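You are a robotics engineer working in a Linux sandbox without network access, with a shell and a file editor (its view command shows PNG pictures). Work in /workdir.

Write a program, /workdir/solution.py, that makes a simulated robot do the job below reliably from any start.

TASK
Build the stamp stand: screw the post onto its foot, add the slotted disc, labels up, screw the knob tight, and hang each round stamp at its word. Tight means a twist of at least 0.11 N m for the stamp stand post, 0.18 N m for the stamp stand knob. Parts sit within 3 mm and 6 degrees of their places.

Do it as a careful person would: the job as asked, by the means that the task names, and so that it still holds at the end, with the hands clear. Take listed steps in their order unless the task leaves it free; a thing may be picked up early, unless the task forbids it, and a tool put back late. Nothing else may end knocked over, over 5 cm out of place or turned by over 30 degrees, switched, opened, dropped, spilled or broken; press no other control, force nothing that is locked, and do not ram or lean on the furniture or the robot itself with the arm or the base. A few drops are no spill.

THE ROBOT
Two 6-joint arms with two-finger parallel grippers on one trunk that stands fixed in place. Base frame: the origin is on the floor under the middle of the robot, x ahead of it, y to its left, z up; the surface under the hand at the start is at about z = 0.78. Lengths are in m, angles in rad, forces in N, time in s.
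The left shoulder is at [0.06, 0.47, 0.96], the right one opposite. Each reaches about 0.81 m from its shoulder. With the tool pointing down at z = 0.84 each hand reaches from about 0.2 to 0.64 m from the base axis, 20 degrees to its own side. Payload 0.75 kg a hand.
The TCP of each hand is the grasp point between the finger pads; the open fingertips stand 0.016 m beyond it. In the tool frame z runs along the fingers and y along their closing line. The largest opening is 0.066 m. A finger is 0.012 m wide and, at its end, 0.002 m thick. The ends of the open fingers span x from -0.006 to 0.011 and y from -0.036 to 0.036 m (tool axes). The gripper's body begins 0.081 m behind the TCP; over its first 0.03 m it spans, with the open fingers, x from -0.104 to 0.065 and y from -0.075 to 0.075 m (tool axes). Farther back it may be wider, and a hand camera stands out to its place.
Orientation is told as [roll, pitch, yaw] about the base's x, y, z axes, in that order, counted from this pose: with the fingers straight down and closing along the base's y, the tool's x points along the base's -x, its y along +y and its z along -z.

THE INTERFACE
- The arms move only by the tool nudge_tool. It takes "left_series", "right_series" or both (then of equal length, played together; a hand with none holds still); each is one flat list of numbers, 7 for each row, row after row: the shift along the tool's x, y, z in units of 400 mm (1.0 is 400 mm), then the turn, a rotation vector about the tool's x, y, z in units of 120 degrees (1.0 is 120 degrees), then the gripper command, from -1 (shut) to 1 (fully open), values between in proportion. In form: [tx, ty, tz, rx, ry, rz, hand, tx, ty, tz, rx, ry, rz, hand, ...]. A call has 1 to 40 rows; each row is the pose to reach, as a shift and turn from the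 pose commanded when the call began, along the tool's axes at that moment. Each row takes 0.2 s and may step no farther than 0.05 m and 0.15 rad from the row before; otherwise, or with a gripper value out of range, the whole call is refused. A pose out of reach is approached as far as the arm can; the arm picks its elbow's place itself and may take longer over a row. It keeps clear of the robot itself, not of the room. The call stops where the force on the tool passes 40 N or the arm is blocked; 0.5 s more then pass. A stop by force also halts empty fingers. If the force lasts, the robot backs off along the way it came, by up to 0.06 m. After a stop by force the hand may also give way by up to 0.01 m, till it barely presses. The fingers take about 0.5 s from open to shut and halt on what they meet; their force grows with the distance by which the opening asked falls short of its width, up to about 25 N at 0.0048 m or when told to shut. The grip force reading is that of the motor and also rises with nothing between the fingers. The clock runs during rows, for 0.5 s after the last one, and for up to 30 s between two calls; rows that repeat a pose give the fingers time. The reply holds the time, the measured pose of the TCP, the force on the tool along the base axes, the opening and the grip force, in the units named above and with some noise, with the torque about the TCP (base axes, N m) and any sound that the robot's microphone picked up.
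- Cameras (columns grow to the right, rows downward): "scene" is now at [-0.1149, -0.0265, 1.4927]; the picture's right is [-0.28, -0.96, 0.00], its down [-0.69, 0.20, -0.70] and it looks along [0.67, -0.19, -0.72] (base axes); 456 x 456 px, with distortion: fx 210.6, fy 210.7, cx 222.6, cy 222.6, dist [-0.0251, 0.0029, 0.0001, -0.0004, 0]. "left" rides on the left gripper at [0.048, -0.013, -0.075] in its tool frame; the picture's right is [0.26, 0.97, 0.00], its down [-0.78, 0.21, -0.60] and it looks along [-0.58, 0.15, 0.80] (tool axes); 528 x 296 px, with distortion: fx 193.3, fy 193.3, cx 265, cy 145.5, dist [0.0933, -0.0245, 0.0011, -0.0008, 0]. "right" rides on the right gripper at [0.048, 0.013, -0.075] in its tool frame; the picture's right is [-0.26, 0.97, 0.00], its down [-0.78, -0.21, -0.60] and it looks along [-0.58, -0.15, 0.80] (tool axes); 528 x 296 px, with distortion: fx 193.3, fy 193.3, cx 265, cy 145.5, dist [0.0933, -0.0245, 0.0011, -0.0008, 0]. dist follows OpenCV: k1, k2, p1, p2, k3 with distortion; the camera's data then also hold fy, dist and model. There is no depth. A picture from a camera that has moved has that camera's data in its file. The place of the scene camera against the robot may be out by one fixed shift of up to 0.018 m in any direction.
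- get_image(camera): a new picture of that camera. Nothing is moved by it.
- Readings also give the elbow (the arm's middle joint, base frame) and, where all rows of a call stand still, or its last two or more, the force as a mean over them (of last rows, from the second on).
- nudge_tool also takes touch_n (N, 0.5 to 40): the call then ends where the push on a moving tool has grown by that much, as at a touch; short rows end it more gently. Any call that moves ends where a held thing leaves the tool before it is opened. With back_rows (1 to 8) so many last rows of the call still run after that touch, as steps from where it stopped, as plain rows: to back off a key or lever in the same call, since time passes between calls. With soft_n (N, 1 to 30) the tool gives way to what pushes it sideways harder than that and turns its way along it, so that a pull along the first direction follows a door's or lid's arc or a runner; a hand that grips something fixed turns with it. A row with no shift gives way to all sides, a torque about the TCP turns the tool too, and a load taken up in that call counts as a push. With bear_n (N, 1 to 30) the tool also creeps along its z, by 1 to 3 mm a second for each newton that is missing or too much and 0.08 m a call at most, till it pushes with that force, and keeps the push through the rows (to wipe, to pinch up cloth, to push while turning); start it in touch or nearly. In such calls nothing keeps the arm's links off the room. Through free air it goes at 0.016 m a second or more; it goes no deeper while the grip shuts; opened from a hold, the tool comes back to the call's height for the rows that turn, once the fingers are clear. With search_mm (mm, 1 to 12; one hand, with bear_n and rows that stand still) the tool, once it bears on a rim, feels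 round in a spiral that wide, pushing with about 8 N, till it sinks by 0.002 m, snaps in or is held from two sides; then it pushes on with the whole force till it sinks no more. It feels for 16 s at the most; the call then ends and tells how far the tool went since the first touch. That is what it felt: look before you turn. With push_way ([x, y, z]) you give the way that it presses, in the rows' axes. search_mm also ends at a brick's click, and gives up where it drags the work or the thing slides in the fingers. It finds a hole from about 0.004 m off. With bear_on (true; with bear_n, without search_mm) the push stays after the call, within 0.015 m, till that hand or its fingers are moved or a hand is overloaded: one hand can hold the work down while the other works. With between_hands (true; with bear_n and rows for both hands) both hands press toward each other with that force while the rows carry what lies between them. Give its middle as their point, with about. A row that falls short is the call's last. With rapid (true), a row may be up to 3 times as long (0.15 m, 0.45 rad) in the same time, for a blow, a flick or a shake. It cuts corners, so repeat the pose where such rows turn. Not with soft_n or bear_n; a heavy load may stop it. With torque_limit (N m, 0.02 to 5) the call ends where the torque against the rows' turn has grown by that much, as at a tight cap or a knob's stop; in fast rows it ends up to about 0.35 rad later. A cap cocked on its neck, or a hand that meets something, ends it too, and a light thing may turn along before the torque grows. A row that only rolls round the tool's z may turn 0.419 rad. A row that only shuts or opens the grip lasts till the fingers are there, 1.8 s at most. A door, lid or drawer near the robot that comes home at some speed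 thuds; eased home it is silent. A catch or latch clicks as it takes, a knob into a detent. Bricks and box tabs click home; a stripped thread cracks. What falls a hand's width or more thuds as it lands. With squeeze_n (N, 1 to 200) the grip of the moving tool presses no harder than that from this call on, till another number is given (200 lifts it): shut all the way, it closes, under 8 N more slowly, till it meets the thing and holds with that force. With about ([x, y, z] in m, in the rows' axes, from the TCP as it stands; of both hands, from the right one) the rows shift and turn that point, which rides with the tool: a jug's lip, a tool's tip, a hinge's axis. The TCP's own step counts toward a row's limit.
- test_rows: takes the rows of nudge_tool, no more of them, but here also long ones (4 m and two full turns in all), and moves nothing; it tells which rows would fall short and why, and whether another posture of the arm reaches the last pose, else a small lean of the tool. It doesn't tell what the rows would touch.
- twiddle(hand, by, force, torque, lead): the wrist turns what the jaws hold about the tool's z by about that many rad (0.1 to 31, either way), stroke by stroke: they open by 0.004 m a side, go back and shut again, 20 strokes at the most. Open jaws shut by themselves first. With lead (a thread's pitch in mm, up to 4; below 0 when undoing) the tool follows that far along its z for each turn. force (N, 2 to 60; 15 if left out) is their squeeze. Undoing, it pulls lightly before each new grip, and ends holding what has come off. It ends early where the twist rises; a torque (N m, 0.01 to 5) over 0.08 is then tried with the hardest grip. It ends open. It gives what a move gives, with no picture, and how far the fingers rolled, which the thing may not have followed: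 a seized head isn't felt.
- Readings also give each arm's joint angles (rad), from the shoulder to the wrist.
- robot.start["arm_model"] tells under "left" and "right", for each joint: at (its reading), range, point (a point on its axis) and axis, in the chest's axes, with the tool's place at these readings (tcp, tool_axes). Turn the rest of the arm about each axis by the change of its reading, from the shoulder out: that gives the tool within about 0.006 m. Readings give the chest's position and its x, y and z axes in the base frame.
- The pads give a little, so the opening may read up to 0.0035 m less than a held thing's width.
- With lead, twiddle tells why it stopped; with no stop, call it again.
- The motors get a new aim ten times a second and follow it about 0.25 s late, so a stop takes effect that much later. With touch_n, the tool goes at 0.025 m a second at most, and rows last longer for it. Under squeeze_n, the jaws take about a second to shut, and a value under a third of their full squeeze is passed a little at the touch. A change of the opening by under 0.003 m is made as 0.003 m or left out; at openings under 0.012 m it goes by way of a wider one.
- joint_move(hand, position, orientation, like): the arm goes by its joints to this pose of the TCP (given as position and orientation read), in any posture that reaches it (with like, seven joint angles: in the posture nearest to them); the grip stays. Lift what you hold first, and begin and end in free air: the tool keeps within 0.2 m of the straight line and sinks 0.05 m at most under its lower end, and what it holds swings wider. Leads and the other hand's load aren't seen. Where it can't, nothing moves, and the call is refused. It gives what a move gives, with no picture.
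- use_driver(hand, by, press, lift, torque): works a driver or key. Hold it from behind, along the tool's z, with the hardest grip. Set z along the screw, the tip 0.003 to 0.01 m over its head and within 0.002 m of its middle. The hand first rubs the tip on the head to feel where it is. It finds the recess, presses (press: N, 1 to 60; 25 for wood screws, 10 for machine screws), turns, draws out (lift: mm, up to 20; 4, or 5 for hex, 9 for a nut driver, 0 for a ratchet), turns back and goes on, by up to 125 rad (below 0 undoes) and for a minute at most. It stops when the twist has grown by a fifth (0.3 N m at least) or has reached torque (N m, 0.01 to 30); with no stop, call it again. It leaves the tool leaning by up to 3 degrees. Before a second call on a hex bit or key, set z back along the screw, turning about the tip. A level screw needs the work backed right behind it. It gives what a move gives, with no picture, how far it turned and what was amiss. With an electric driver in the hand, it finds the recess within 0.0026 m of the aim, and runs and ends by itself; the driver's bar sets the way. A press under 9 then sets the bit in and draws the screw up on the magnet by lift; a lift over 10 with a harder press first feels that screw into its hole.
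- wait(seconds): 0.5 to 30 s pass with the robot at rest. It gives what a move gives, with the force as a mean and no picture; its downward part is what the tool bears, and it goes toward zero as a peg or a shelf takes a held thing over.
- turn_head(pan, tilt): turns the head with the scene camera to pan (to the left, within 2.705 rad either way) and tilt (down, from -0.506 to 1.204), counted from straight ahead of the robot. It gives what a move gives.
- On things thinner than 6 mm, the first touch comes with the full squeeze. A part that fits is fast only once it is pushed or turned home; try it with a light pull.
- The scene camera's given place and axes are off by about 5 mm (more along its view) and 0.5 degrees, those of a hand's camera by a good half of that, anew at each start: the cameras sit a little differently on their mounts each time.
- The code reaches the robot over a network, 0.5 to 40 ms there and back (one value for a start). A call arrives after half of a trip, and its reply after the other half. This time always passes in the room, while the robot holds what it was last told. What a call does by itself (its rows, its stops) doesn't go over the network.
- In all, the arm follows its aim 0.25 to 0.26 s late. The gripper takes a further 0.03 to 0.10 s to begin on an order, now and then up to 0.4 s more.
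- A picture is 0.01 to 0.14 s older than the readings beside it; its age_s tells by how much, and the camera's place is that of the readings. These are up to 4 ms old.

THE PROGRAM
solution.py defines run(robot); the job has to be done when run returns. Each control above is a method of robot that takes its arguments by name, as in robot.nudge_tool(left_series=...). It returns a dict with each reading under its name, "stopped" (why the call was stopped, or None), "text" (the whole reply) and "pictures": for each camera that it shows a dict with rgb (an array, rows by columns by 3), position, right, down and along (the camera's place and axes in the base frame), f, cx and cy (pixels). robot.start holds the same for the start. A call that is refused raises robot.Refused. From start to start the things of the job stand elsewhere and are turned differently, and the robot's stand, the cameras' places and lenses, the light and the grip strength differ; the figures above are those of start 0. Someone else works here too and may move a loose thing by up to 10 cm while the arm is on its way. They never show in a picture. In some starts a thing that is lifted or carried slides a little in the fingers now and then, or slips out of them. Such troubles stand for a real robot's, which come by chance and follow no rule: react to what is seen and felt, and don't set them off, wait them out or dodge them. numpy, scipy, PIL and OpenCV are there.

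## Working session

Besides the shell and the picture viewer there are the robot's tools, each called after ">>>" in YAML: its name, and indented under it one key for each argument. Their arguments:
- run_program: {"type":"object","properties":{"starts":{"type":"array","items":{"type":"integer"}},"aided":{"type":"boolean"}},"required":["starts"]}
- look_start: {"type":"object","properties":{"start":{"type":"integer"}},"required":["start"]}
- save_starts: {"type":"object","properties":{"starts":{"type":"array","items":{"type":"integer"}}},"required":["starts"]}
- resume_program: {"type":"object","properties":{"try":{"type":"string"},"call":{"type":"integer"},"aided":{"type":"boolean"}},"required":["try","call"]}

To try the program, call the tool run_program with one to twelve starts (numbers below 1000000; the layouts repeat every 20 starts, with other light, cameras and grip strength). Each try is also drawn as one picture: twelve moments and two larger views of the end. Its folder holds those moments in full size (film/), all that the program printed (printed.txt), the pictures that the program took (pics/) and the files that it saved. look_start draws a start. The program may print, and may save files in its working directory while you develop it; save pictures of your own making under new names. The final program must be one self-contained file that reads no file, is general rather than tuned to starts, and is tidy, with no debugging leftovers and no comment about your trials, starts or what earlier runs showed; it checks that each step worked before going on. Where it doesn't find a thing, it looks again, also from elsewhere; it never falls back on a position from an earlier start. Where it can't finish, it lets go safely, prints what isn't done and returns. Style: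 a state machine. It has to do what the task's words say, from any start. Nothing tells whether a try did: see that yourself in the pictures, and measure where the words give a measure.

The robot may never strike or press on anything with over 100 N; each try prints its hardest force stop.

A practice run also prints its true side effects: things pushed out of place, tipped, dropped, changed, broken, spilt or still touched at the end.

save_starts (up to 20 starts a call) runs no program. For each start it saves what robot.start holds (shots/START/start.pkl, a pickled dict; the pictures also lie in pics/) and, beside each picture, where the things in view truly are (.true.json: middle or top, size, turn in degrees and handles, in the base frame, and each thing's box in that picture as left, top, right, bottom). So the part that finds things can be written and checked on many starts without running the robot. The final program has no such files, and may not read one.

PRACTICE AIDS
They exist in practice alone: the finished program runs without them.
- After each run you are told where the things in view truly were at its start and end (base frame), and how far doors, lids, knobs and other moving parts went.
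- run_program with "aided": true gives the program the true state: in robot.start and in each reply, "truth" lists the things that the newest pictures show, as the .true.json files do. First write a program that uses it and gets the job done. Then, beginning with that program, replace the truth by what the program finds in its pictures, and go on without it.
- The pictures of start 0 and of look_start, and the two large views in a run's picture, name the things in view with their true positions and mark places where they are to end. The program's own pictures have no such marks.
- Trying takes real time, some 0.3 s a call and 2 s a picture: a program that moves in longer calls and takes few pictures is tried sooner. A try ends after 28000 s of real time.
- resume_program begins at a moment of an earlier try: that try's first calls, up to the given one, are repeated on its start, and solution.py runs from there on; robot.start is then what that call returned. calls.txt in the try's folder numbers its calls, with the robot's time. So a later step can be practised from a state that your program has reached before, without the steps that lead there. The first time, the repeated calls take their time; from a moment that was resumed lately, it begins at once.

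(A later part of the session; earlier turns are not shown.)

```bash
cd /workdir; cat src/b_vision.py
```

```text
from a_base import *  # BUILD
# ---------------------------------------------------------------- pictures

WOOD = np.array([0.92, 0.70, 0.47])
# Hue (degrees), saturation and brightness of each material, in light that shows the desk as WOOD.
PAINTS = {
    "void": ((-14, 10), (0.45, 1.0), (0.2, 9)),
    "rush": ((14, 31), (0.62, 1.0), (0.75, 9)),
    "due": ((44, 62), (0.5, 1.0), (0.2, 9)),
    "posted": ((115, 155), (0.3, 1.0), (0.2, 9)),
    "sent": ((168, 195), (0.4, 1.0), (0.2, 9)),
    "copy": ((210, 235), (0.42, 1.0), (0.2, 9)),
    "audit": ((250, 285), (0.3, 1.0), (0.2, 9)),
    "draft": ((305, 345), (0.18, 0.6), (0.7, 9)),
    "final": (None, (-1, 0.16), (0.85, 9)),
    "credit": (None, (-1, 0.3), (-1, 0.5)),
    "black": (None, (-1, 0.3), (-1, 0.6)),
    "steel": (None, (-1, 0.27), (0.3, 9)),
    "plate": (None, (-1, 0.18), (0.65, 9)),
    "finger": (None, (-1, 2), (-1, 0.42)),
    "wood": ((24, 39), (0.2, 0.72), (0.45, 9)),
}
WORDS = tuple(PAINTS)[:10]


def window(x, limits, soft):
    return np.clip(np.minimum(x - limits[0], limits[1] - x) / soft + 0.5, 0, 1)


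class View:
    """One picture of a hand's camera, with the arm's state when it was taken."""

    def __init__(self, picture, arm):
        self.arm, self.angles, self.opening = arm, arm.angles.copy(), arm.opening
        self.rgb = picture["rgb"].astype(np.float32)
        self.size = np.array(self.rgb.shape[1::-1])
        self.focal = np.array([picture["f"], picture.get("fy", picture["f"])])
        self.centre = np.array([picture["cx"], picture["cy"]])
        self.lens = np.array(picture.get("dist", np.zeros(5)), float)
        self.maps = {}
        self.mask_fingers()
        self.balance()

    @property
    def camera(self):
        return self.arm.pose_at(self.angles) @ self.arm.mount

    def pixels(self, points):
        """Where points given in the camera's frame show in the picture."""
        depth = np.maximum(points[..., 2], 1e-3)
        x, y = points[..., 0] / depth, points[..., 1] / depth
        k1, k2, p1, p2, k3 = self.lens
        r2 = np.minimum(x * x + y * y, 3.5)
        gain = 1 + r2 * (k1 + r2 * (k2 + r2 * k3))
        bent = (x * gain + 2 * p1 * x * y + p2 * (r2 + 2 * x * x),
                y * gain + 2 * p2 * x * y + p1 * (r2 + 2 * y * y))
        return np.clip(np.stack(bent, -1), -9, 9) * self.focal + self.centre

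    def project(self, points):
        return self.pixels(apply(inverse(self.camera), points))

    @staticmethod
    def sample(image, uv, method=cv2.INTER_LINEAR):
        grid = uv.reshape(-1, uv.shape[-2], 2).astype(np.float32)
        values = cv2.remap(image, grid, None, method, borderMode=cv2.BORDER_CONSTANT)
        return values.reshape(uv.shape[:-1] + image.shape[2:])

    def mask_fingers(self):
        """self.clear is 1 where the picture shows the room and not the hand."""
        self.clear = np.zeros(self.rgb.shape[:2], np.float32)
        self.clear[2:-2, 2:-2] = 1
        self.inside = self.clear.copy()
        self.clear[int(0.8 * self.size[1]):] = 0
        for corners in Fingers(self.opening).blocks():
            uv = self.pixels(apply(inverse(self.arm.mount), corners))
            hull = cv2.convexHull(np.round(uv).astype(np.int32))
            cv2.fillConvexPoly(self.clear, hull, 0)
            cv2.polylines(self.clear, [hull], True, 0, 5)

    def balance(self):
        """Takes the colour of the light from the desk's wood, or from the last picture of it."""
        hue, saturation, value = cv2.split(cv2.cvtColor(self.rgb, cv2.COLOR_RGB2HSV))
        wooden = (abs(hue - 31) < 9) & (saturation > 0.35) & (value > 60) & (self.clear > 0)
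        if wooden.sum() > 4000 or self.arm.light is None and wooden.any():
            self.arm.light = np.median(self.rgb[wooden], axis=0) / WOOD
        light = self.arm.light if self.arm.light is not None else np.full(3, 200.0)
        self.colours = cv2.GaussianBlur(self.rgb / light.astype(np.float32), (0, 0), 0.6)
        self.hsv = cv2.split(cv2.cvtColor(self.colours, cv2.COLOR_RGB2HSV))

    def likeness(self, paint):
        """How much each pixel looks like the material, from 0 to 1."""
        if paint not in self.maps:
            hues, saturations, values = PAINTS[paint]
            like = window(self.hsv[1], saturations, 0.12) * window(self.hsv[2], values, 0.2)
            if hues:
                middle, half = (hues[0] + hues[1]) / 2, (hues[1] - hues[0]) / 2
                like *= window((self.hsv[0] - middle + 180) % 360 - 180, (-half, half), half / 2)
            self.maps[paint] = like.astype(np.float32)
        return self.maps[paint]


# ---------------------------------------------------------------- shapes

class Edges:
    """Points on a shape's edges, each with the edge's way, the way into the part and its paint."""

    def __init__(self):
        self.rows, self.paints = [], []

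    def add(self, points, along, inward, paint=None, keep=slice(None)):
        rows = np.hstack(np.broadcast_arrays(points, along, inward))[keep]
        self.rows.append(rows)
        self.paints += [paint or ""] * len(rows)

    def line(self, a, b, count, inward, paint=None):
        a, b = np.asarray(a, float), np.asarray(b, float)
        shares = (np.arange(count)[:, None] + 0.5) / count
        self.add(a + (b - a) * shares, unit(b - a), np.asarray(inward, float), paint)

    def arrays(self):
        rows = np.vstack(self.rows)
        return rows[:, :3], rows[:, 3:6], rows[:, 6:], np.array(self.paints)


def spokes(angles):
    """Radial and tangential directions at these angles."""
    cos, sin = np.cos(angles), np.sin(angles)
    return np.stack([cos, sin, 0 * cos], -1), np.stack([-sin, cos, 0 * cos], -1)


def seen_past(points, eye, radius, bottom, top):
    """True where the line of sight misses an upright cylinder about the origin."""
    ray = eye - points
    rise = np.where(abs(ray[:, 2]) < 1e-9, 1e-9, ray[:, 2])
    a, b = (bottom - points[:, 2]) / rise, (top - points[:, 2]) / rise
    first, last = np.clip(np.minimum(a, b), 0, 1), np.clip(np.maximum(a, b), 0, 1)
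    nearest = -(points[:, :2] * ray[:, :2]).sum(1) / ((ray[:, :2] ** 2).sum(1) + 1e-12)
    passing = points[:, :2] + np.clip(nearest, first, last)[:, None] * ray[:, :2]
    return (last <= first) | (np.linalg.norm(passing, axis=1) > radius)


class Turned:
    """A stack of cylinders: radius, bottom, top, edge rounding (mm), paint, outlines that show."""

    def __init__(self, *pieces):
        self.pieces = [(*(np.array(piece[:4]) / 1000), *piece[4:]) for piece in pieces]
        self.radius = max(piece[0] for piece in self.pieces)
        self.height = max(piece[2] for piece in self.pieces)

    def edges(self, eye):
        found = Edges()
        distance, bearing = np.hypot(eye[0], eye[1]), np.arctan2(eye[1], eye[0])
        for piece in self.pieces:
            radius, bottom, top, rounding, paint, outlines = piece
            own = Edges()
            count = int(np.clip(radius * 2600, 12, 90))
            out, along = spokes(np.arange(count) * 2 * np.pi / count)
            facing = out @ eye > radius
            for name, z, end in (("top", top, 1), ("bottom", bottom, -1)):
                core = out * (radius - rounding) + UP * (z - end * rounding)
                normal = unit(np.cross(along, eye - core))
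                normal *= np.sign((normal * (out + end * UP)).sum(1))[:, None]
                shows = facing != (end * (eye[2] - z) > 0)
                own.add(core + rounding * normal, along, -normal, paint, shows & (name in outlines))
            if "side" in outlines and distance > 1.5 * radius:
                for out in spokes(bearing + np.arccos(radius / distance) * np.array([-1, 1]))[0]:
                    own.line(out * radius + UP * (bottom + rounding), out * radius + UP * (top - rounding),
                             int(np.clip((top - bottom) * 300, 2, 16)), -out, paint)
            points, along, inward, _ = own.arrays()
            shows = np.ones(len(points), bool)
            for other in self.pieces:
                if other is not piece:
                    shows &= seen_past(points, eye, other[0] + 0.0004, other[1] + 0.0004, other[2] - 0.0004)
            found.add(points, along, inward, paint, shows)
        return found.arrays()


class Disc:
    """The slotted disc; its x axis runs along a label and that label's slot."""
    radius, height = 0.084, 0.02
    PLATE, LIP, HUB, HOLE = 0.0042, 0.0056, 0.013, 0.00425
    LABEL = (0.02415, 0.0561, 0.00595)
    SLOT = (0.06205, 0.077, 0.00555)

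    def edges(self, eye):
        found = Edges()
        (near, far, wide), (end, mouth, half) = self.LABEL, self.SLOT
        level = UP * self.PLATE
        for k in range(10):
            x, y = spokes(k * np.pi / 5)
            for side in (-1, 1):
                found.line(level + (near + 0.002) * x + side * wide * y,
                           level + (far - 0.002) * x + side * wide * y, 4, side * y, "plate")
                if side * eye @ y > half:
                    found.line(level + (end + 0.002) * x + side * half * y,
                               level + mouth * x + side * half * y, 4, side * y, "plate")
            found.line(level + far * x - 0.004 * y, level + far * x + 0.004 * y, 2, x, "plate")
            found.line(level + near * x - 0.004 * y, level + near * x + 0.004 * y, 2, -x)
            if eye @ x < end:
                found.line(level + end * x - 0.0035 * y, level + end * x + 0.0035 * y, 2, -x, "plate")
            out, along = spokes((k + 0.5) * np.pi / 5 + np.array([-0.15, -0.07, 0.07, 0.15]))
            found.add(out * self.radius + UP * self.LIP, along, -out, "plate", out @ eye < 0.07)
        points, along, inward, paints = found.arrays()
        shows = seen_past(points, eye, 0.016, 0, 0.04)
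        return points[shows], along[shows], inward[shows], paints[shows]


class Fingers:
    """The two fingers, in the tool's frame."""
    TIP = 0.016

    def __init__(self, opening):
        self.half = opening / 2

    def corner(self, side, near, outer, back):
        x = 0.0083 + 0.2 * back if near else -0.0015 - 0.357 * back
        y = 0.002 + 0.438 * back if outer else 0.099 * back
        return np.array([x, side * (self.half + y), self.TIP - back])

    def blocks(self):
        return [np.array([self.corner(side, near, outer, back) for near in (0, 1) for outer in (0, 1)
                          for back in (0, 0.02, 0.04, 0.055, 0.068)]) for side in (-1, 1)]

    def edges(self, eye):
        found = Edges()
        for side in (-1, 1):
            found.line(self.corner(side, 1, 1, 0.003), self.corner(side, 1, 1, 0.036), 12, [-1, 0, 0], "finger")
            if side * eye[1] < self.half - 0.005:
                found.line(self.corner(side, 0, 0, 0.003), self.corner(side, 0, 0, 0.036), 12, [0, side, 0], "finger")
                a, b = self.corner(side, 0, 0, 0), self.corner(side, 1, 0, 0)
                found.line(0.85 * a + 0.15 * b, 0.15 * a + 0.85 * b, 6, [0, side, 0], "finger")
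        return found.arrays()


def stamp_shape(word):
    return Turned((13.5, 1.4, 16.4, 0.6, None, "top side bottom"), (4.2, 16.4, 51, 0, None, "side"),
                  (10.6, 51, 69.4, 0.7, word, "top side bottom"))


SHAPES = {word: stamp_shape(word) for word in WORDS}
SHAPES["foot"] = Turned((55.6, 0, 13.8, 2.8, "black", "top side bottom"), (14.8, 13.8, 22.5, 0.3, None, "top"),
                        (3.6, 22.5, 34.3, 0.7, None, "top side"))
SHAPES["post"] = Turned((10, 0, 85.5, 0.3, None, "side bottom"), (10, 85.5, 87, 0.2, "steel", "top bottom"),
                        (3.9, 87, 116, 0.7, "steel", "top side"))
SHAPES["knob"] = Turned((15, 0, 18, 1, "black", "top side bottom"))
SHAPES["disc"] = Disc()


# ---------------------------------------------------------------- fitting a shape to a picture

class Sight:
    """A shape fitted to one picture: its frame in the camera's, and how well that is known."""

    def __init__(self, view, shape, guess, spread, reach=6):
        """guess is the shape's frame in the camera's, spread its uncertainty along its own axes,
        and reach how many pixels it may be off."""
        self.view, self.shape, self.pose = view, shape, guess
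        self.count, self.support = 0, 0.0
        self.weight, self.pull = np.zeros((6, 6)), np.zeros(6)
        self.mask = view.inside if isinstance(shape, Fingers) else view.clear
        prior = np.diag(1 / np.asarray(spread, float) ** 2)
        if not self.trace():
            return
        residual = self.normals @ self.best_shift(reach)
        self.measure(self.uv + residual[:, None] * self.normals, np.ones(len(residual)), 3.0)
        self.improve(guess, prior)
        for span in (3.0, 2.0, 1.5):
            if not self.trace():
                return
            targets, strength = self.match(span)
            for tolerance in (span / 2, span / 3, span / 4):
                self.measure(targets, strength, tolerance)
                self.improve(guess, prior)
        self.measure(targets, strength, 0.4)
        self.hits = strength * (abs(self.misses) < 0.8)
        self.count, self.support = len(strength), self.hits.mean()

    @property
    def place(self):
        return self.view.camera @ self.pose

    def trace(self):
        """Projects the edges that show; the normals point into the part."""
        points, along, inward, paints = self.shape.edges(inverse(self.pose)[:3, 3])
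        if len(points) < 8:
            return False
        uv, ahead, within = (self.view.pixels(apply(self.pose, points + step * 1e-4)) for step in (0, along, inward))
        normals = unit((ahead - uv)[:, ::-1] * [1, -1])
        normals *= np.where(((within - uv) * normals).sum(1) < 0, -1, 1)[:, None]
        shows = (self.view.sample(self.mask, uv) > 0.99) & (apply(self.pose, points)[:, 2] > 0.02)
        self.points, self.uv, self.normals, self.paints = points[shows], uv[shows], normals[shows], paints[shows]
        self.shown = shows.mean()
        return shows.sum() >= 8

    def paint_share(self, uv):
        """How well the colour just inside each place uv[point, trial] suits its edge."""
        share = np.ones(uv.shape[:2], np.float32)
        for paint in set(self.paints) - {""}:
            rows = self.paints == paint
            inner = uv[rows] + 2.0 * self.normals[rows, None]
            share[rows] = self.view.sample(self.view.likeness(paint), inner)
        return share

    def contrast(self, uv, gap, method=cv2.INTER_LINEAR):
        across = gap * self.normals[:, None]
        a, b = (self.view.sample(self.view.colours, uv + side * across, method) for side in (-1, 1))
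        return a - b

    def best_shift(self, reach):
        steps = np.arange(-int(reach), int(reach) + 1.0)
        shifts = np.stack(np.meshgrid(steps, steps), -1).reshape(-1, 2)
        uv = self.uv[:, None] + shifts
        strength = np.sqrt(np.minimum(np.linalg.norm(self.contrast(uv, 1.0), axis=2), 0.4))
        score = (strength * (0.3 + self.paint_share(uv))).mean(0)
        return shifts[np.argmax(score * (1 - 0.1 * (shifts ** 2).sum(1) / reach ** 2))]

    def match(self, span):
        """The nearest clear edge across each point, and whether there is one."""
        steps = np.arange(-span - 0.5, span + 0.51, 0.5)
        uv = self.uv[:, None] + steps[:, None] * self.normals[:, None]
        along = (self.normals[:, ::-1] * [1, -1])[:, None]
        change = sum(self.contrast(uv + side * along, 0.5, cv2.INTER_CUBIC) for side in (-0.8, 0, 0.8)) / 3
        change = np.linalg.norm(change, axis=2)
        before, peak, after = change[:, :-2], change[:, 1:-1], change[:, 2:]
        offsets = steps[1:-1] + 0.25 * np.clip((before - after) / np.minimum(before - 2 * peak + after, -1e-9), -2, 2)
        share = self.paint_share(uv[:, 1:-1])
        score = np.sqrt(peak) * (0.3 + share) * np.exp(-(offsets / span) ** 2)
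        score *= (peak >= before) & (peak > after) & (peak > 0.015)
        best = (np.arange(len(score)), score.argmax(1))
        strength = (score[best] > 0) * np.minimum(peak[best] / 0.05, 1) * (0.5 + 0.5 * share[best])
        return self.uv + offsets[best][:, None] * self.normals, strength

    def measure(self, targets, strength, tolerance):
        """The misfit's curvature and slope; blur may move all edges in or out alike."""
        seen = apply(self.pose, self.points)
        uv = self.view.pixels(seen)
        self.misses = ((uv - targets) * self.normals).sum(1)
        slope = np.stack([((self.view.pixels(seen + 1e-5 * axis) - uv) * self.normals).sum(1) / 1e-5
                          for axis in self.pose[:3, :3].T], 1)
        J = np.hstack([slope, np.cross(self.points, slope), np.ones((len(uv), 1))])
        w = strength / (tolerance ** 2 + self.misses ** 2)
        H, g = J.T @ (J * w[:, None]), J.T @ (w * self.misses)
        blur = H[:6, 6] / (H[6, 6] + 1 / 0.2 ** 2)
        self.weight, self.pull = H[:6, :6] - np.outer(blur, H[6, :6]), g[:6] - blur * g[6]

    def improve(self, guess, prior):
        step = np.linalg.solve(self.weight + prior, self.pull + prior @ between(guess, self.pose))
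        self.pose = self.pose @ nudge(-step)
        self.pull = self.pull - self.weight @ step
```

```bash
cd /workdir; cat src/c_find.py; cat src/d_arm.py
```

```text
from b_vision import *  # BUILD
# ---------------------------------------------------------------- calibration

ROUGH = [0.015, 0.015, 0.012, 0.05, 0.05, 0.1]       # spreads of a standing part, arm not calibrated
UPRIGHT = [0.006, 0.006, 0.0004, 0.003, 0.003, 0.1]  # the same, arm calibrated


class Calibration:
    """Joint offsets, arm bases and camera mounts that make all sights of standing parts agree."""
    ARM_SPREAD = np.array([0.025] * 6 + [0.006] * 3 + [0.005, 0.005, 0.001] + [0.004] * 3 + [0.005] * 3)
    PART_SPREAD = np.array([1, 1, 1e-5, 1e-5, 1e-5, 1])

    def __init__(self, arms):
        self.arms = arms
        self.places = {}
        self.records = []

    def add(self, key, sight):
        """key names a part that has not moved between its sights; None stands for the fingers."""
        if key is not None and key not in self.places:
            self.places[key] = standing(sight.place[:2, 3], yaw=yaw_of(sight.place))
        slack = 0.0005 if key is None else 0.0002 + 0.0015 * np.linalg.norm(sight.pose[:3, 3])
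        soften = np.linalg.inv(np.eye(6) + sight.weight * np.array([slack] * 3 + [0.002] * 3) ** 2)
        weight = soften @ sight.weight
        values, vectors = np.linalg.eigh((weight + weight.T) / 2)
        scale = np.sqrt(np.maximum(values, 0) + 1.0)
        self.records.append((key, sight.view.arm, sight.view.angles, sight.pose,
                             scale[:, None] * vectors.T, vectors.T @ soften @ sight.pull / scale))

    def forget_parts(self):
        self.places = {}
        self.records = [record for record in self.records if record[0] is None]

    def solve(self, tolerances=(1000, 200, 40, 12, 12, 12)):
        size = len(self.ARM_SPREAD)
        first = {arm: size * k for k, arm in enumerate(self.arms)}
        first.update({key: size * len(self.arms) + 6 * k for k, key in enumerate(self.places)})
        prior = 1 / np.r_[np.tile(self.ARM_SPREAD, len(self.arms)), np.tile(self.PART_SPREAD, len(self.places))] ** 2
        for tolerance in tolerances:
            H = np.diag(prior)
            g = prior * np.r_[np.concatenate([arm.errors for arm in self.arms]), np.zeros(6 * len(self.places))]
            for key, arm, angles, pose, scale, rest in self.records:
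                misfit, J = self.linearise(key, arm, angles, pose)
                columns = first[arm] + np.arange(size)
                if key is not None:
                    J, columns = np.hstack([J, np.eye(6)]), np.r_[columns, first[key] + np.arange(6)]
                error, J = scale @ misfit + rest, scale @ J
                w = 1 / (1 + error @ error / tolerance)
                H[np.ix_(columns, columns)] += w * J.T @ J
                g[columns] += w * J.T @ error
            step = -np.linalg.solve(H, g)
            for arm in self.arms:
                arm.set_errors(arm.errors + step[first[arm]:][:size])
            for key in self.places:
                self.places[key] = self.places[key] @ nudge(step[first[key]:][:6] * [1, 1, 0, 0, 0, 1])

    def linearise(self, key, arm, angles, pose):
        """How far the predicted frame lies from the fitted one, and its slope by the arm's errors."""
        tool, axes, points = arm.linkage.chain(angles + arm.offsets)
        camera = tool @ arm.mount
        place = tool if key is None else self.places[key]
        motions = [np.hstack([np.cross(axes, place[:3, 3] - points), axes])]
        for M in (arm.linkage.base, camera):
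            own = M[:3, :3].T
            motions += [np.hstack([own, 0 * own]), np.hstack([np.cross(own, place[:3, 3] - M[:3, 3]), own])]
        motions = np.vstack(motions)
        if key is None:
            motions[:12] = 0
        J = -np.hstack([motions[:, :3] @ place[:3, :3], motions[:, 3:] @ place[:3, :3]]).T
        return between(pose, inverse(camera) @ place), J


# ---------------------------------------------------------------- finding parts

class Plan:
    """A level grid over the desk, onto which pictures are laid out."""
    CELL = 0.002

    def __init__(self, low=(0.16, -0.74), high=(0.66, 0.36)):
        self.low = np.array(low)
        x, y = (np.arange(a, b, self.CELL) for a, b in zip(low, high))
        self.xy = np.stack(np.meshgrid(x, y, indexing="ij"), -1)
        self.laid = {}

    def cell(self, xy):
        return tuple(np.clip(np.round((xy - self.low) / self.CELL).astype(int), 0, np.array(self.xy.shape[:2]) - 1))

    def lay(self, view, paint, z):
        """The paint's likeness at this height, and where the view shows that place from above."""
        if (view, z) not in self.laid:
            eye = view.camera[:3, 3]
            uv = view.project(np.dstack([self.xy, np.full(self.xy.shape[:2], z)])).astype(np.float32)
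            steep = np.linalg.norm(self.xy - eye[:2], axis=2) < 1.15 * (eye[2] - z)
            self.laid[view, z] = uv, view.sample(view.clear, uv) * steep
        uv, shown = self.laid[view, z]
        return view.sample(view.likeness(paint), uv) * shown, shown

    def ring(self, image, inner, outer):
        reach = int(np.ceil(outer / self.CELL))
        radius = np.hypot(*np.mgrid[-reach:reach + 1, -reach:reach + 1]) * self.CELL
        kernel = ((radius >= inner) & (radius <= outer)).astype(np.float32)
        return cv2.filter2D(image, -1, kernel / kernel.sum(), borderType=cv2.BORDER_CONSTANT)

    def patches(self, view, paint, z, radius):
        """How much each place looks like a round patch of the paint, and whether it shows."""
        like, shown = self.lay(view, paint, z)
        bands = ((0.25 * radius, 0.92 * radius), (1.1 * radius + 0.002, 1.2 * radius + 0.005))
        cover = [self.ring(shown, *band) for band in bands]
        inside, around = (self.ring(like, *band) / np.maximum(share, 0.3) for band, share in zip(bands, cover))
        shows = (cover[0] > (0.6 if radius > 0.03 else 0.9)) & (cover[1] > 0.4)
        return np.maximum(inside - around, 0) * shows, shows

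    def near(self, xy, radius):
        return np.linalg.norm(self.xy - xy, axis=2) < radius


# The round face by which each part is found: its paint, height and radius.
FACES = {word: (word, 0.069, 0.011) for word in WORDS}
FACES.update(foot=("black", 0.01, 0.056), post=("steel", 0.087, 0.01), knob=("black", 0.018, 0.015),
             disc=("plate", 0.004, 0.084))


def slot_angle(view, place):
    """The turn of a disc lying about at this place, up to the slots' spacing."""
    angles = np.arange(180) * np.pi / 90
    points = np.linspace(0.03, 0.078, 13)[:, None, None] * spokes(angles)[0] + UP * Disc.PLATE
    uv = view.project(points + place[:3, 3])
    plate, shown = view.sample(view.likeness("plate"), uv), view.sample(view.clear, uv)
    gaps = (np.average(plate, weights=shown + 1e-9) - plate) * shown
    return np.angle((gaps * np.exp(10j * angles)).sum()) / 10


def sight_of(view, name, place, spread, reach=0.005):
    """Fits a part that is expected within reach (m) of this place."""
    guess = inverse(view.camera) @ place
    pixels = view.focal[0] * reach / max(np.linalg.norm(guess[:3, 3] + guess[:3, 2] * SHAPES[name].height), 0.05)
    return Sight(view, SHAPES[name], guess, spread, np.clip(pixels, 2, 14))


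def find(name, views, plan, taken=(), slack=0.004, base=DESK_Z):
    """The best place for a standing part: its merit (0 to 1), its place and its sights.

    taken lists circles (middle, radius) where it is not; slack is how far the views may disagree."""
    paint, height, radius = FACES[name]
    maps = [plan.patches(view, paint, base + height, radius) for view in views]
    size = 2 * int(slack / plan.CELL) + 1
    votes = sum(cv2.blur(cv2.dilate(score, np.ones((size, size))), (size, size)) * shows for score, shows in maps)
    votes = votes / (sum(shows * 1.0 for _, shows in maps) + 0.5)
    for middle, extent in taken:
        votes[plan.near(middle, extent)] = 0
    best = (0.0, None, [])
    for _ in range(4):
        peak = np.unravel_index(votes.argmax(), votes.shape)
        if votes[peak] < max(0.1, 0.5 * best[0]):
            break
        around = plan.near(plan.xy[peak], 1.5 * slack + 0.002)
        merits, sights = [], []
        for view, (score, shows) in zip(views, maps):
            if shows[peak]:
                cell = np.unravel_index((score * around).argmax(), score.shape)
                place = standing(plan.xy[cell], base)
                if name == "disc":
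                    place = standing(plan.xy[cell], base, slot_angle(view, place))
                sight = None
                if score[cell] > 0.1:
                    sight = sight_of(view, name, place, ROUGH if slack > 0.01 else UPRIGHT, 0.004 + radius / 12)
                merits.append(sight.support * min(1.0, 0.3 + score[cell]) if sight else 0.0)
                if sight and sight.support > 0.4:
                    sights.append(sight)
        merit = sum(merits) / (len(merits) + 0.3)
        if sights and merit > best[0]:
            middle = np.median([sight.place[:2, 3] for sight in sights], axis=0)
            lead = max(sights, key=lambda sight: sight.support * sight.count).place
            best = (merit, standing(middle, base, yaw_of(lead)), sights)
        votes[plan.near(plan.xy[peak], radius + slack + 0.01)] = 0
    return best


def label_colours(sights):
    """How much each of the disc's ten labels looks like each word's paint."""
    likeness, weight = np.zeros((10, len(WORDS))), np.full((10, 1), 1e-6)
    near, far, wide = Disc.LABEL
    x, y = np.meshgrid(np.linspace(near + 0.002, far - 0.002, 12), np.linspace(0.0015 - wide, wide - 0.0015, 5))
    patch = np.stack([x.ravel(), y.ravel(), np.full(x.size, Disc.PLATE)], 1)
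    for sight in sights:
        view = sight.view
        uv = view.pixels(apply(sight.pose, np.array([patch @ rot_z(k * np.pi / 5).T for k in range(10)])))
        shown = view.sample(view.clear, uv) / np.linalg.norm(sight.pose[:3, 3]) ** 2
        likeness += np.stack([(view.sample(view.likeness(word), uv) * shown).sum(1) for word in WORDS], 1)
        weight += shown.sum(1)[:, None]
    return likeness / weight


def align_slots(sights, place):
    """Numbers the slots of each sight of the disc as they are numbered at this place."""
    for sight in sights:
        turn = rot_z(np.round(between(sight.place, place)[5] / (np.pi / 5)) * np.pi / 5)
        change = np.kron(np.eye(2), turn)
        sight.pose = sight.pose @ frame(turn)
        sight.weight, sight.pull = change.T @ sight.weight @ change, change.T @ sight.pull


from c_find import *  # BUILD
# ---------------------------------------------------------------- moving an arm

FULL_OPENING = 0.066
FAST, SLOW = 0.17, 0.05  # m/s


class Trouble(Exception):
    """A step did not go as planned."""


class Arm:
    """One arm. Poses given to it are true ones; it allows for its errors, sag and friction."""
    ROW_TIME = 0.2
    # A joint rests off its aim by its sag, and trails it by its friction: rad, and rad per N m of weight.
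    SAG = np.array([[0, 7, 6.6, 0, 0, 0], [0, 2.2, 0, 22, 5, 0]]) / 1000
    FRICTION = np.array([[2, 6.5, 7.3, 0.8, 1.5, 2], [0, 2.1, 0, 0, 0, 0]]) / 1000
    LEVERS = np.array([0.45, 0.45, 0.35, 0.2, 0.2, 0.07])      # m at the work per rad

    def __init__(self, robot, side):
        self.robot, self.side = robot, side
        shoulder = [0.06, 0.47 if side == "left" else -0.47, 0.96]
        self.nominal, self.linkage = Linkage(shoulder), Linkage(shoulder)
        picture = robot.start["pictures"][side]
        u, _, v = np.linalg.svd(np.array([picture["right"], picture["down"], picture["along"]]).T)
        self.given_mount = inverse(read_pose(robot.start, side)) @ frame(u @ v, picture["position"])
        self.set_errors(np.zeros(18))
        self.light = None
        self.held, self.hold = None, None  # the part in the fingers and its frame in the tool's
        self.aimed_opening = FULL_OPENING
        self.lag = {-1: np.zeros(6), 1: np.zeros(6)}  # learnt rest of each joint's error, by its way
        self.read(robot.start)
        self.lose_track()

    def set_errors(self, errors):
        self.errors, self.offsets = errors, errors[:6]
        self.linkage.base = self.nominal.base @ nudge(errors[6:12])
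        self.mount = self.given_mount @ nudge(errors[12:])

    def read(self, reply):
        """Takes the joint angles that best suit both the joints' and the tool's readings."""
        self.reply = reply
        mirror = -1 if self.side == "left" else 1
        angles = np.delete(reply[self.side + "_joint angles"], 2) * [mirror, 1, 1, mirror, 1, mirror]
        tool, axes, points = self.nominal.chain(angles)
        measured = read_pose(reply, self.side)
        J = np.vstack([np.cross(axes, tool[:3, 3] - points).T / 0.0001, axes.T / 0.001, np.eye(6) / 0.0005])
        error = np.r_[(measured - tool)[:3, 3] / 0.0001, rotvec(measured[:3, :3] @ tool[:3, :3].T) / 0.001, np.zeros(6)]
        self.angles = angles + np.linalg.lstsq(J, error, rcond=None)[0]
        self.opening = reply[self.side + "_opening"]

    def pose_at(self, angles):
        return self.linkage.pose(angles + self.offsets)

    def angles_for(self, pose):
        return self.linkage.angles(pose) - self.offsets

    @property
    def pose(self):
        return self.pose_at(self.angles)

    def reaches(self, pose):
        return self.linkage.within_limits(self.angles_for(pose))

    def view_pose(self, target, yaw, lean, distance):
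        """A pose that shows the target just above the fingertips, leaning more where the reach asks it."""
        heading = self.linkage.heading(target)
        eye_to_target = self.mount[:3, 3] + distance * unit(np.array([-0.23, 0, 1]))
        for extra in np.radians(np.arange(0, 51, 5)):
            R = rot(-extra * spokes(heading)[1]) @ tool_pose(target, yaw, lean)[:3, :3]
            pose = frame(R, target - R @ eye_to_target)
            if self.reaches(pose):
                return pose
        return None

    def look(self):
        return View(self.robot.get_image(camera=self.side)["pictures"][self.side], self)

    def aim(self, angles, ways):
        """The command that brings the joints to these angles, each moving its way (-1, 0 or 1)."""
        weight = self.nominal.gravity(angles)
        lag = (self.lag[1] * (1 + ways) + self.lag[-1] * (1 - ways)) / 2
        sag, friction = self.SAG[0] + self.SAG[1] * weight, self.FRICTION[0] + self.FRICTION[1] * abs(weight)
        return self.nominal.pose(angles - sag - lag + ways * friction)

    def lose_track(self):
        """After a call that moved the robot's aim by itself, that aim is only roughly known."""
        self.command, self.tracking = self.aim(self.angles, np.zeros(6)), False

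    def regain_track(self):
        """Gives the robot an absolute aim again; to be called in free air."""
        if not self.tracking:
            self.command = self.aim(self.angles, np.zeros(6))
            R = self.command[:3, :3] @ rot_y(np.pi)
            turn = [np.arctan2(R[2, 1], R[2, 2]), -np.arcsin(R[2, 0]), np.arctan2(R[1, 0], R[0, 0])]
            self.read(self.robot.joint_move(hand=self.side, position=self.command[:3, 3].tolist(),
                                            orientation=[float(a) for a in turn],
                                            like=list(self.reply[self.side + "_joint angles"])))
            self.tracking = True

    def send(self, commands, **options):
        """Plays commanded poses as rows; returns why the robot stopped, or None."""
        rows, last = [], self.command
        for command in commands:
            step = between(last, command)
            count = int(max(np.linalg.norm(step[:3]) / 0.049, np.linalg.norm(step[3:]) / 0.147)) + 1
            rows += [blend(last, command, (k + 1) / count) for k in range(count)]
            last = command
        grip = float(np.clip(2 * self.aimed_opening / FULL_OPENING - 1, -1, 1))
        units = np.array([0.4] * 3 + [np.radians(120)] * 3)
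        for start in range(0, len(rows), 40):
            part = rows[start:start + 40]
            series = [float(x) for row in part for x in (*between(self.command, row) / units, grip)]
            self.read(self.robot.nudge_tool(**{self.side + "_series": series}, **options))
            self.command = part[-1]
            if self.reply["stopped"] or "bear_n" in options or "torque_limit" in options:
                self.lose_track()
                break
        return self.reply["stopped"]

    def leg(self, start, end, speed):
        """Poses along a straight leg, eased at its ends; the wrist rolls the way that it can."""
        def split(M):
            tilt = turn_onto(-UP, M[:3, 2])
            yaw = yaw_of(tilt.T @ M[:3, :3] @ rot_y(np.pi))
            heading = self.linkage.heading(M[:3, 3])
            return np.r_[M[:3, 3], rotvec(tilt), heading + wrap(yaw - heading)]
        a, b = split(start), split(end)
        seconds = max(np.linalg.norm((b - a)[:3]) / speed, np.linalg.norm((b - a)[3:]) / (3.2 * speed))
        count = int(np.ceil(seconds / self.ROW_TIME + 0.7))
        t = np.arange(1, count + 1) / count
        shares = t - 0.35 * np.sin(2 * np.pi * t) / (2 * np.pi)
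        return [frame(rot(x[3:6]) @ rot_z(x[6]) @ rot_y(np.pi), x[:3]) for x in a + shares[:, None] * (b - a)]

    def follow(self, poses, free=True, **options):
        """Takes the tool through these poses, one a row; in free air it learns from the result."""
        commands, ways, last = [], np.zeros(6), self.angles
        for pose in poses:
            angles = self.angles_for(pose)
            ways = np.where(abs(angles - last) * self.LEVERS > 0.00012, np.sign(angles - last), ways)
            commands.append(self.aim(angles, ways))
            last = angles
        resting = self.aim(last, ways * [1, 0, 0, 1, 1, 1])
        stopped = self.send(commands + [commands[-1], resting], **options)
        if free and self.tracking:
            gain = 0.6 if len(poses) < 8 else 0.25
            for way, lag in self.lag.items():
                lag += gain * np.clip(self.angles - last, -0.004, 0.004) * (ways == way)
        return stopped

    def move(self, *poses, speed=FAST, free=True, **options):
        path, start = [], self.pose
        for pose in poses:
            path += self.leg(start, pose, speed)
            start = pose
        stopped = self.follow(path, free, **options)
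        if stopped:
            raise Trouble(f"the {self.side} arm stopped: {stopped}")

    def miss(self, pose):
        error = between(pose, self.pose)
        return max(np.linalg.norm(error[:3]), 0.08 * np.linalg.norm(error[3:]))

    def settle(self, pose, tolerance=0.0006):
        """Corrects the tool's pose in free air until it is this close."""
        for _ in range(5):
            if self.miss(pose) < tolerance:
                break
            self.move(pose, speed=SLOW)

    def set_opening(self, opening, **options):
        self.aimed_opening = opening
        return self.send([self.command] * 3, **options)

    def pause(self, seconds=0.5):
        self.read(self.robot.wait(seconds=seconds))
```

```bash
cd /workdir; cat solution.py; cat dev/harness.py; cat dev/dv.py; cat dev/u11.py; cat tab.py
```

```text
import sys; sys.path.insert(0,'/workdir/dev')
from harness import *
from d_arm import *
def look_pose(arm,xy,yaw,lean,dist):
    target=np.array([*xy,DESK_Z+0.03]); h=arm.linkage.heading(target); axis=np.array([np.sin(h),-np.cos(h),0])
    for extra in np.radians(np.arange(0,46,5)):
        R=rot(axis*extra)@tool_pose([0,0,0],np.radians(yaw),np.radians(lean))[:3,:3]
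        M=frame(R,target-R@(arm.mount[:3,3]+dist*unit(np.array([-.23,0,1]))))
        if arm.reaches(M): return M
def run(robot):
    robot=Rec(robot); L,R=Arm(robot,'left'),Arm(robot,'right')
    for a,P in((L,[((.30,.05),0,0,.26),((.42,.05),-10,0,.26),((.52,.05),0,10,.26),((.39,.2),-80,-10,.26),((.39,.09),-100,0,.26),((.39,-.02),-70,0,.24),((.36,.05),-150,10,.24)]),
               (R,[((.39,-.58),90,0,.26),((.39,-.47),110,-10,.26),((.39,-.36),70,10,.26),((.39,-.25),90,0,.26),((.39,-.14),110,0,.26),((.39,-.03),70,0,.26),((.28,-.2),0,0,.26),((.4,-.2),-10,-10,.26),((.5,-.25),0,10,.26),((.38,-.4),-60,0,.26),((.4,-.5),-130,10,.24),((.4,-.5),0,25,.24),((.4,-.5),20,-25,.24)])):
        a.regain_track()
        for k,p in enumerate(P):
            M=look_pose(a,*p); t=robot.t; a.move(M); e=(a.angles-a.angles_for(M))*1000; q=a.angles
            a.look(); a.pause(0.5); print(a.side,k,M[:3,3],'t%.1f'%(robot.t-t),'err',e,'drift',(a.angles-q)*1000,'miss %.2f'%(a.miss(M)*1000))
            if k%3==1:
                for i in range(4):
                    a.move(M,speed=SLOW); print('    fix',(a.angles-a.angles_for(M))*1000,'miss %.2f'%(a.miss(M)*1000))
                    if a.miss(M)<.0004: break
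        print(a.lag[1]*1000,a.lag[-1]*1000)
        if a is L: a.move(tool_pose([.27,.33,1.05],-.6))
    M=R.pose
    M=tool_pose([.42,-.45,.95],0); R.move(M); R.settle(M)
    for d in([0,0,-.03],[.003,0,0],[-.003,.002,0],[0,0,.002],[0,0,-.004],[.02,.02,0],[0,0,-.012],[-.001,-.001,0],[0,0,.03]):
        M=shifted(M,d); R.move(M,speed=SLOW); print(d,(R.angles-R.angles_for(M))*1000,between(M,R.pose)*1000,R.reply['right_ft_force'])
"dev only: records replies, saves the job's state at each step, resumes"
import sys,pickle,os,time,traceback; sys.path.insert(0,'/workdir/src')
import numpy as np
np.set_printoptions(precision=2,suppress=True,linewidth=200)
class Rec:
    def __init__(s,robot,n=0):
        s._r=robot; s.start=robot.start; s.Refused=robot.Refused; s.n=n; s.f=open('log.pkl','wb'); pickle.dump((n,'start',{},robot.start),s.f); s.t=0; s.truth={}
    def __getattr__(s,name):
        if name.startswith('_'): raise AttributeError(name)
        def call(**k):
            r=getattr(s._r,name)(**k); s.n+=1; s.t=r.get('time_s',s.t)
            for t in r.get('truth') or []: s.truth[t['name']]=t
            pickle.dump((s.n,name,k,r),s.f); s.f.flush()
            return r
        return call
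    def __reduce__(s): return (int,(0,))
def readlog(run):
    out=[]
    with open(f'/workdir/runs/{run}/log.pkl','rb') as f:
        while True:
            try: out.append(pickle.load(f))
            except EOFError: return out
def save(job,tag):
    pickle.dump(job,open(f'state_{job.robot.n:04d}_{tag}.pkl','wb'))
def load(path,robot=None):
    job=pickle.load(open(path,'rb')); job.robot=robot
    for a in job.arms: a.robot=robot
    return job
"dev helpers"
import sys,pickle,json,glob,os; sys.path.insert(0,'/workdir/src')
from b_vision import *
np.set_printoptions(precision=2,suppress=True,linewidth=200)
class FakeArm:
    def __init__(s,start,side):
        s.side=side; s.link=Linkage([.06,.47*(1 if side=='left' else -1),.96]); s.offsets=np.zeros(6); s.light=None
        p=start['pictures'][side]; R=np.array([p['right'],p['down'],p['along']]).T; u,_,v=np.linalg.svd(R)
        s.mount=inverse(read_pose(start,side))@frame(u@v,p['position']); s.mount0=s.mount.copy(); s.update(start)
    def update(s,r): s.angles=s.link.angles(read_pose(r,s.side)); s.opening=r[s.side+'_opening']
    def pose_at(s,q): return s.link.pose(q+s.offsets)
def overlay(v,items,sc=3,box=None):
    im=cv2.resize(v.rgb.clip(0,255).astype(np.uint8)[...,::-1],None,fx=sc,fy=sc,interpolation=cv2.INTER_CUBIC)
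    for s in items:
        if not s.count: continue
        uv=v.pixels(apply(s.pose,s.points))
        for u,h in zip(uv,s.hits): cv2.circle(im,tuple(np.round(((u+.5)*sc-.5)*16).astype(int)),int(5*sc+3),(0,255,0) if h>.5 else (0,255,255) if h>0 else (0,0,255),-1,cv2.LINE_AA,4)
    if box is not None:
        x0,y0,x1,y1=[int(b*sc) for b in box]; im=cv2.copyMakeBorder(im,900,900,900,900,0)[y0+900:y1+900,x0+900:x1+900]
    return im
def tile(T,cols,name='a'):
    h=max(t.shape[0] for t in T); w=max(t.shape[1] for t in T)
    T=[cv2.copyMakeBorder(t,0,h-t.shape[0],0,w-t.shape[1],0) for t in T]
    while len(T)%cols: T.append(T[0]*0)
    cv2.imwrite(f'/workdir/v/{name}.png',np.vstack([np.hstack(T[i:i+cols]) for i in range(0,len(T),cols)]))
def oldlog(run):
    L=pickle.load(open(f'/workdir/runs/{run}/log.pkl','rb')); st=L[0][2]; arms={h:FakeArm(st,h) for h in('left','right')}; out=[]
    for i,(n,a,r,c) in enumerate(L):
        if 'left_position' in r:
            for h in arms: arms[h].update(r)
        for cam,p in r.get('pictures',{}).items():
            if cam in arms: v=View(p,arms[cam]); v.i=i; v.truth=r.get('truth'); out.append(v)
    return arms,out
from harness import *
from d_arm import *
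import json
from dv import overlay,tile
class Rb: pass
def short(n): return n.replace('stamp stand ','').replace(' stamp','').replace('slotted ','')
def truth_of(start):
    truth={}
    for c in('scene','left','right'):
        for t in json.load(open(f'/workdir/shots/{start%20}/pics/000_{c}.true.json'))['things']: truth[short(t['name'])]=np.array(t['centre'][:2])
    return truth
def views_of(run,upto=1e9):
    L=readlog(run); rb=Rb(); rb.start=L[0][3]; arms={h:Arm(rb,h) for h in('left','right')}; V=[]
    for n,name,a,r in L[1:]:
        if n>upto: break
        if 'left_position' in r:
            for A in arms.values(): A.read(r)
        if name=='get_image': v=View(r['pictures'][a['camera']],arms[a['camera']]); v.n=n; V.append(v)
    return arms,V
def survey(arms,V,truth,show=True):
    cal=Calibration(list(arms.values())); t0=time.time()
    for h,a in arms.items():
        S=[Sight(v,Fingers(v.opening),inverse(a.mount),[.004]*3+[.005]*3,reach=20) for v in V if v.arm is a]
        for s in sorted(S,key=lambda s:-s.support)[:3]: cal.add(None,s)
    cal.solve()
    for v in V: v.mask_fingers()
    for slack in(0.025,0.004):
        plan=Plan(); taken=[]; cal.forget_parts(); allS={}
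        for name in ('disc','foot')+WORDS+('post','knob'):
            if slack>.01 and name in('final','credit','post','knob'): continue
            m,p,S=find(name,V,plan,taken,slack)
            if p is None: print(name,'none'); continue
            if show: print('  ',name,'%.2f'%m,(p[:2,3]-truth[name])*1000,len(S),np.array([s.support for s in S]).round(1).tolist() if 0 else '',end=';')
            taken.append((p[:2,3],SHAPES[name].radius+0.012)); allS[name]=S
            cal.places[name]=p
            if name=='disc': align_slots(S,p)
            for s in S: cal.add(name,s)
        cal.solve()
        chi={}
        for key,arm,q,pose,sc,rest in cal.records: e=sc@cal.linearise(key,arm,q,pose)[0]+rest; chi.setdefault(key if key not in WORDS else 'stamp',[]).append(e@e)
        print(); print({k:(len(c),int(np.median(c)),int(max(c))) for k,c in chi.items()},'%.1f s'%(time.time()-t0))
    for a in arms.values(): print(a.side,a.errors*1000)
    return cal,allS
if __name__=='__main__':
  for run in sys.argv[1:]:
    arms,V=views_of(run); cal,allS=survey(arms,V,truth_of(int(run.split('start')[1])))
    C=label_colours(allS['disc']); r,c=linear_sum_assignment(-C); print([WORDS[k] for k in c],C[r,c])
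    pickle.dump((arms,V,cal,allS),open(f'S_{run}.pkl','wb'))
import json,pickle,numpy as np
for s in range(20):
    th={}
    for c in ['scene','left','right']:
        for t in json.load(open(f'shots/{s}/pics/000_{c}.true.json'))['things']:
            th[t['name']+(str(t['centre']) if t['name']=='rubber stamp' else '')]=t
    d=pickle.load(open(f'shots/{s}/start.pkl','rb'))
    print('==',s,d['left_position'],d['right_position'],d['head pan, tilt'] if 'head pan, tilt' in d else '',d['chest position'])
    for n,t in th.items():
        if 'stand' in n or 'disc' in n or 'rubber' in n: print('  ',t['name'],t['centre'],t['size'],t['yaw'],t['tilt'],t['foot_top_z'])
    print('  ',[(n.split()[0],t['centre'][:2]) for n,t in th.items() if n.endswith(' stamp') ], set(tuple(t['size']) for n,t in th.items() if n.endswith(' stamp')))
    print('  other',[n for n in th if not('stamp' in n or 'disc' in n)])
```

View /workdir/start0/pics/000_scene.png

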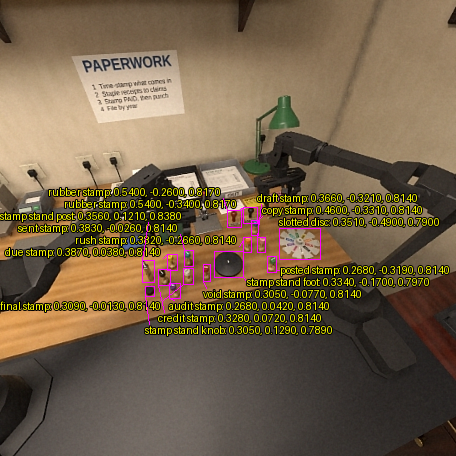

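```bash
cd /workdir; cat dev/u12.py; ls runs runs/007_start0 runs/007_start0/pics | head -70; python3 tab.py | head -30; ls pics
```

```text
from u11 import *
np.set_printoptions(precision=2,suppress=True,linewidth=220)
P={}; T={}
def add(k,v,pts):
    uv=v.project(pts); ok=v.sample(v.clear,uv)>.99
    if ok.mean()<.8: return False
    P.setdefault(k,[]).append(v.sample(v.colours,uv)[ok]); return True
runs=sys.argv[1:]
for run in runs:
    arms,V,cal,allS=pickle.load(open(f'S_{run}.pkl','rb')); t=truth_of(int(run.split('start')[1]))
    good=[n for n in cal.places if np.linalg.norm(cal.places[n][:2,3]-t[n])<.02]
    A=np.array([[*t[n],1] for n in good]); X=np.linalg.lstsq(A,np.array([cal.places[n][:2,3] for n in good]),rcond=None)[0]
    pl={n:standing(np.r_[t[n],1]@X) for n in WORDS+('post','knob','foot')}; pl.update({n:cal.places[n] for n in good})
    o=spokes(np.arange(24)*np.pi/12)[0]
    for v in V:
        eye=v.camera[:3,3]
        for n,p in pl.items():
            if np.linalg.norm(eye[:2]-p[:2,3])>1.1*(eye[2]-.85): continue
            if n=='disc': continue
            _,z,r=FACES[n]
            if add((n,'top'),v,apply(p,np.vstack([o*r*f+UP*z for f in(.55,.75)]))):
                c=v.project(apply(p,UP[None]*z*.7))[0]; im=(cv2.getRectSubPix(v.colours,(44,44),tuple(map(float,c)))*190).clip(0,255).astype(np.uint8)[...,::-1]
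                T.setdefault(n,[]).append(cv2.resize(im,(66,66),interpolation=cv2.INTER_CUBIC))
            if n in WORDS and np.linalg.norm(eye[:2]-p[:2,3])>.08:
                b=np.arctan2(*(eye[:2]-p[:2,3])[::-1]); add((n,'side'),v,p[:3,3]+np.vstack([spokes(b+np.linspace(-.7,.7,7))[0]*.0106+UP*z for z in(.056,.060)]))
    C=label_colours(allS['disc']); k0=np.argmax([sum(C[(k+j)%10,j] for j in range(10)) for k in range(10)])
    for s in allS['disc']:
        for j,w in enumerate(WORDS):
            x,y=np.meshgrid(np.linspace(.027,.054,12),np.linspace(-.0045,.0045,5)); add((w,'label'),s.view,apply(s.place@frame(rot_z((k0+j)*np.pi/5)),np.stack([x.ravel(),y.ravel(),0*x.ravel()+.0042],1)))
for k in sorted(P,key=lambda k:k[1]):
    c=np.vstack(P[k]); h=cv2.cvtColor(c[None],cv2.COLOR_RGB2HSV)[0]; m=np.degrees(np.angle(np.exp(1j*np.radians(h[:,0])).mean())); hh=(h[:,0]-m+180)%360-180+m
    q=[10,50,90]; print('%-7s%-6s'%k,len(P[k]),'H',np.percentile(hh,q).round(),'S',np.percentile(h[:,1],q),'V',np.percentile(h[:,2],q))
tile([ (T[n]*20)[int(i*len(T[n])/20) if len(T[n])>20 else i] for n in ('rush','void','final','credit','post','knob','audit','draft') for i in range(20)],20)
runs:
002_start1
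003_start0
004_start0
004_start20
005_start0
005_start15
005_start4
005_start6
006_start0
007_start0
007_start12
007_start14
007_start7

runs/007_start0:
calls.txt
film
film.png
log.pkl
pics
printed.txt
solution.py

runs/007_start0/pics:
000_left.json
000_left.png
000_right.json
000_right.png
000_scene.json
000_scene.png
003_left.json
003_left.png
007_left.json
007_left.png
015_left.json
015_left.png
019_left.json
019_left.png
022_left.json
022_left.png
031_left.json
031_left.png
034_left.json
034_left.png
041_right.json
041_right.png
045_right.json
045_right.png
053_right.json
053_right.png
057_right.json
057_right.png
060_right.json
060_right.png
069_right.json
069_right.png
072_right.json
072_right.png
076_right.json
076_right.png
084_right.json
084_right.png
088_right.json
088_right.png
092_right.json
092_right.png
101_right.json
101_right.png
104_right.json
== 0 [0.2899, 0.0077, 1.0371] [0.3448, -0.33, 1.0433] [-0.281, 0.798] [-0.0, 0.0001, 0.96]
   stamp stand foot [0.334, -0.17, 0.797] [0.112, 0.112, 0.034] 91.0 0 [0.78, 0.814]
   slotted disc [0.351, -0.49, 0.79] [0.168, 0.167, 0.02] -37.0 0 [0.78, 0.8]
   stamp stand post [0.356, 0.121, 0.838] [0.02, 0.02, 0.116] -62.0 0 [0.78, 0.896]
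   stamp stand knob [0.305, 0.129, 0.789] [0.03, 0.03, 0.018] -114.0 0 [0.78, 0.798]
   rubber stamp [0.54, -0.34, 0.817] [0.06, 0.03, 0.075] -90.0 0 [0.78, 0.855]
   rubber stamp [0.54, -0.26, 0.817] [0.06, 0.03, 0.075] -94.0 0 [0.78, 0.855]
   [('void', [0.305, -0.077]), ('rush', [0.382, -0.266]), ('due', [0.387, 0.038]), ('posted', [0.268, -0.319]), ('sent', [0.383, -0.026]), ('copy', [0.46, -0.331]), ('audit', [0.268, 0.042]), ('draft', [0.366, -0.321]), ('final', [0.309, -0.013]), ('credit', [0.328, 0.072])] {(0.028, 0.028, 0.069)}
  other []
== 1 [0.2893, -0.0224, 0.9921] [0.3489, -0.4142, 1.0655] [-0.353, 0.949] [0.0003, 0.0001, 0.9599]
   stamp stand foot [0.395, -0.201, 0.797] [0.112, 0.112, 0.034] -86.0 0 [0.78, 0.814]
   slotted disc [0.359, -0.538, 0.79] [0.168, 0.167, 0.02] 153.0 0 [0.78, 0.8]
   stamp stand post [0.363, 0.108, 0.838] [0.02, 0.02, 0.116] -92.0 0 [0.78, 0.896]
   stamp stand knob [0.305, 0.105, 0.789] [0.03, 0.03, 0.018] -85.0 0 [0.78, 0.798]
   rubber stamp [0.54, -0.39, 0.817] [0.06, 0.03, 0.075] -90.0 0 [0.78, 0.855]
   [('void', [0.255, -0.18]), ('rush', [0.4, -0.319]), ('due', [0.324, -0.021]), ('posted', [0.288, -0.328]), ('sent', [0.388, -0.096]), ('copy', [0.441, -0.381]), ('audit', [0.275, -0.038]), ('draft', [0.277, -0.235]), ('final', [0.332, -0.096]), ('credit', [0.263, 0.022])] {(0.028, 0.028, 0.069)}
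  other ['seal embosser lever']
== 2 [0.352, 0.0376, 0.9911] [0.3454, -0.35, 1.0739] [-0.325, 0.735] [0.0001, 0.0001, 0.96]
   stamp stand foot [0.443, -0.199, 0.797] [0.112, 0.112, 0.034] -92.0 0 [0.78, 0.814]
   slotted disc [0.416, -0.49, 0.79] [0.168, 0.167, 0.02] -36.0 0 [0.78, 0.8]
   stamp stand post [0.507, 0.08, 0.838] [0.02, 0.02, 0.116] -94.0 0 [0.78, 0.896]
   stamp stand knob [0.38, 0.144, 0.789] [0.03, 0.03, 0.018] -7.0 0 [0.78, 0.798]
   [('void', [0.376, -0.08]), ('rush', [0.339, -0.248]), ('due', [0.43, -0.075]), ('posted', [0.328, -0.302]), ('sent', [0.507, -0.069]), ('copy', [0.512, -0.304]), ('audit', [0.345, -0.03]), ('draft', [0.382, -0.325]), ('final', [0.336, -0.158]), ('credit', [0.495, 0.004])] {(0.028, 0.028, 0.069)}
  other ['seal embosser lever', 'seal embosser']
== 3 [0.2902, -0.0047, 0.9923] [0.4027, -0.4395, 1.094] [-0.318, 1.07] [-0.0, -0.0001, 0.9602]
   stamp stand foot [0.364, -0.153, 0.797] [0.112, 0.112, 0.034] -111.0 0 [0.78, 0.814]
   slotted disc [0.362, -0.456, 0.79] [0.168, 0.167, 0.02] -32.0 0 [0.78, 0.8]
   stamp stand post [0.373, 0.102, 0.838] [0.02, 0.02, 0.116] -99.0 0 [0.78, 0.896]
   stamp stand knob [0.414, 0.213, 0.789] [0.03, 0.03, 0.018] 122.0 0 [0.78, 0.798]
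   rubber stamp [0.54, -0.34, 0.817] [0.06, 0.03, 0.075] -90.0 0 [0.78, 0.855]
Traceback (most recent call last):
  File "/workdir/tab.py", line 11, in <module>
    print('  ',[(n.split()[0],t['centre'][:2]) for n,t in th.items() if n.endswith(' stamp') ], set(tuple(t['size']) for n,t in th.items() if n.endswith(' stamp')))
    ~~~~~^^^^^^^^^^^^^^^^^^^^^^^^^^^^^^^^^^^^^^^^^^^^^^^^^^^^^^^^^^^^^^^^^^^^^^^^^^^^^^^^^^^^^^^^^^^^^^^^^^^^^^^^^^^^^^^^^^^^^^^^^^^^^^^^^^^^^^^^^^^^^^^^^^^^^^^^^^^
BrokenPipeError: [Errno 32] Broken pipe
```

```bash
cd /workdir; rm -f v/a.png; python3 -c "
import cv2,numpy as np
T=[cv2.imread(f'runs/007_start0/pics/{n}.png') for n in ['007_left','022_left','041_right','057_right','076_right','092_right']]
cv2.imwrite('v/a.png',np.vstack([np.hstack(T[i:i+2]) for i in (0,2,4)]))"
```

```text
(no output)
```

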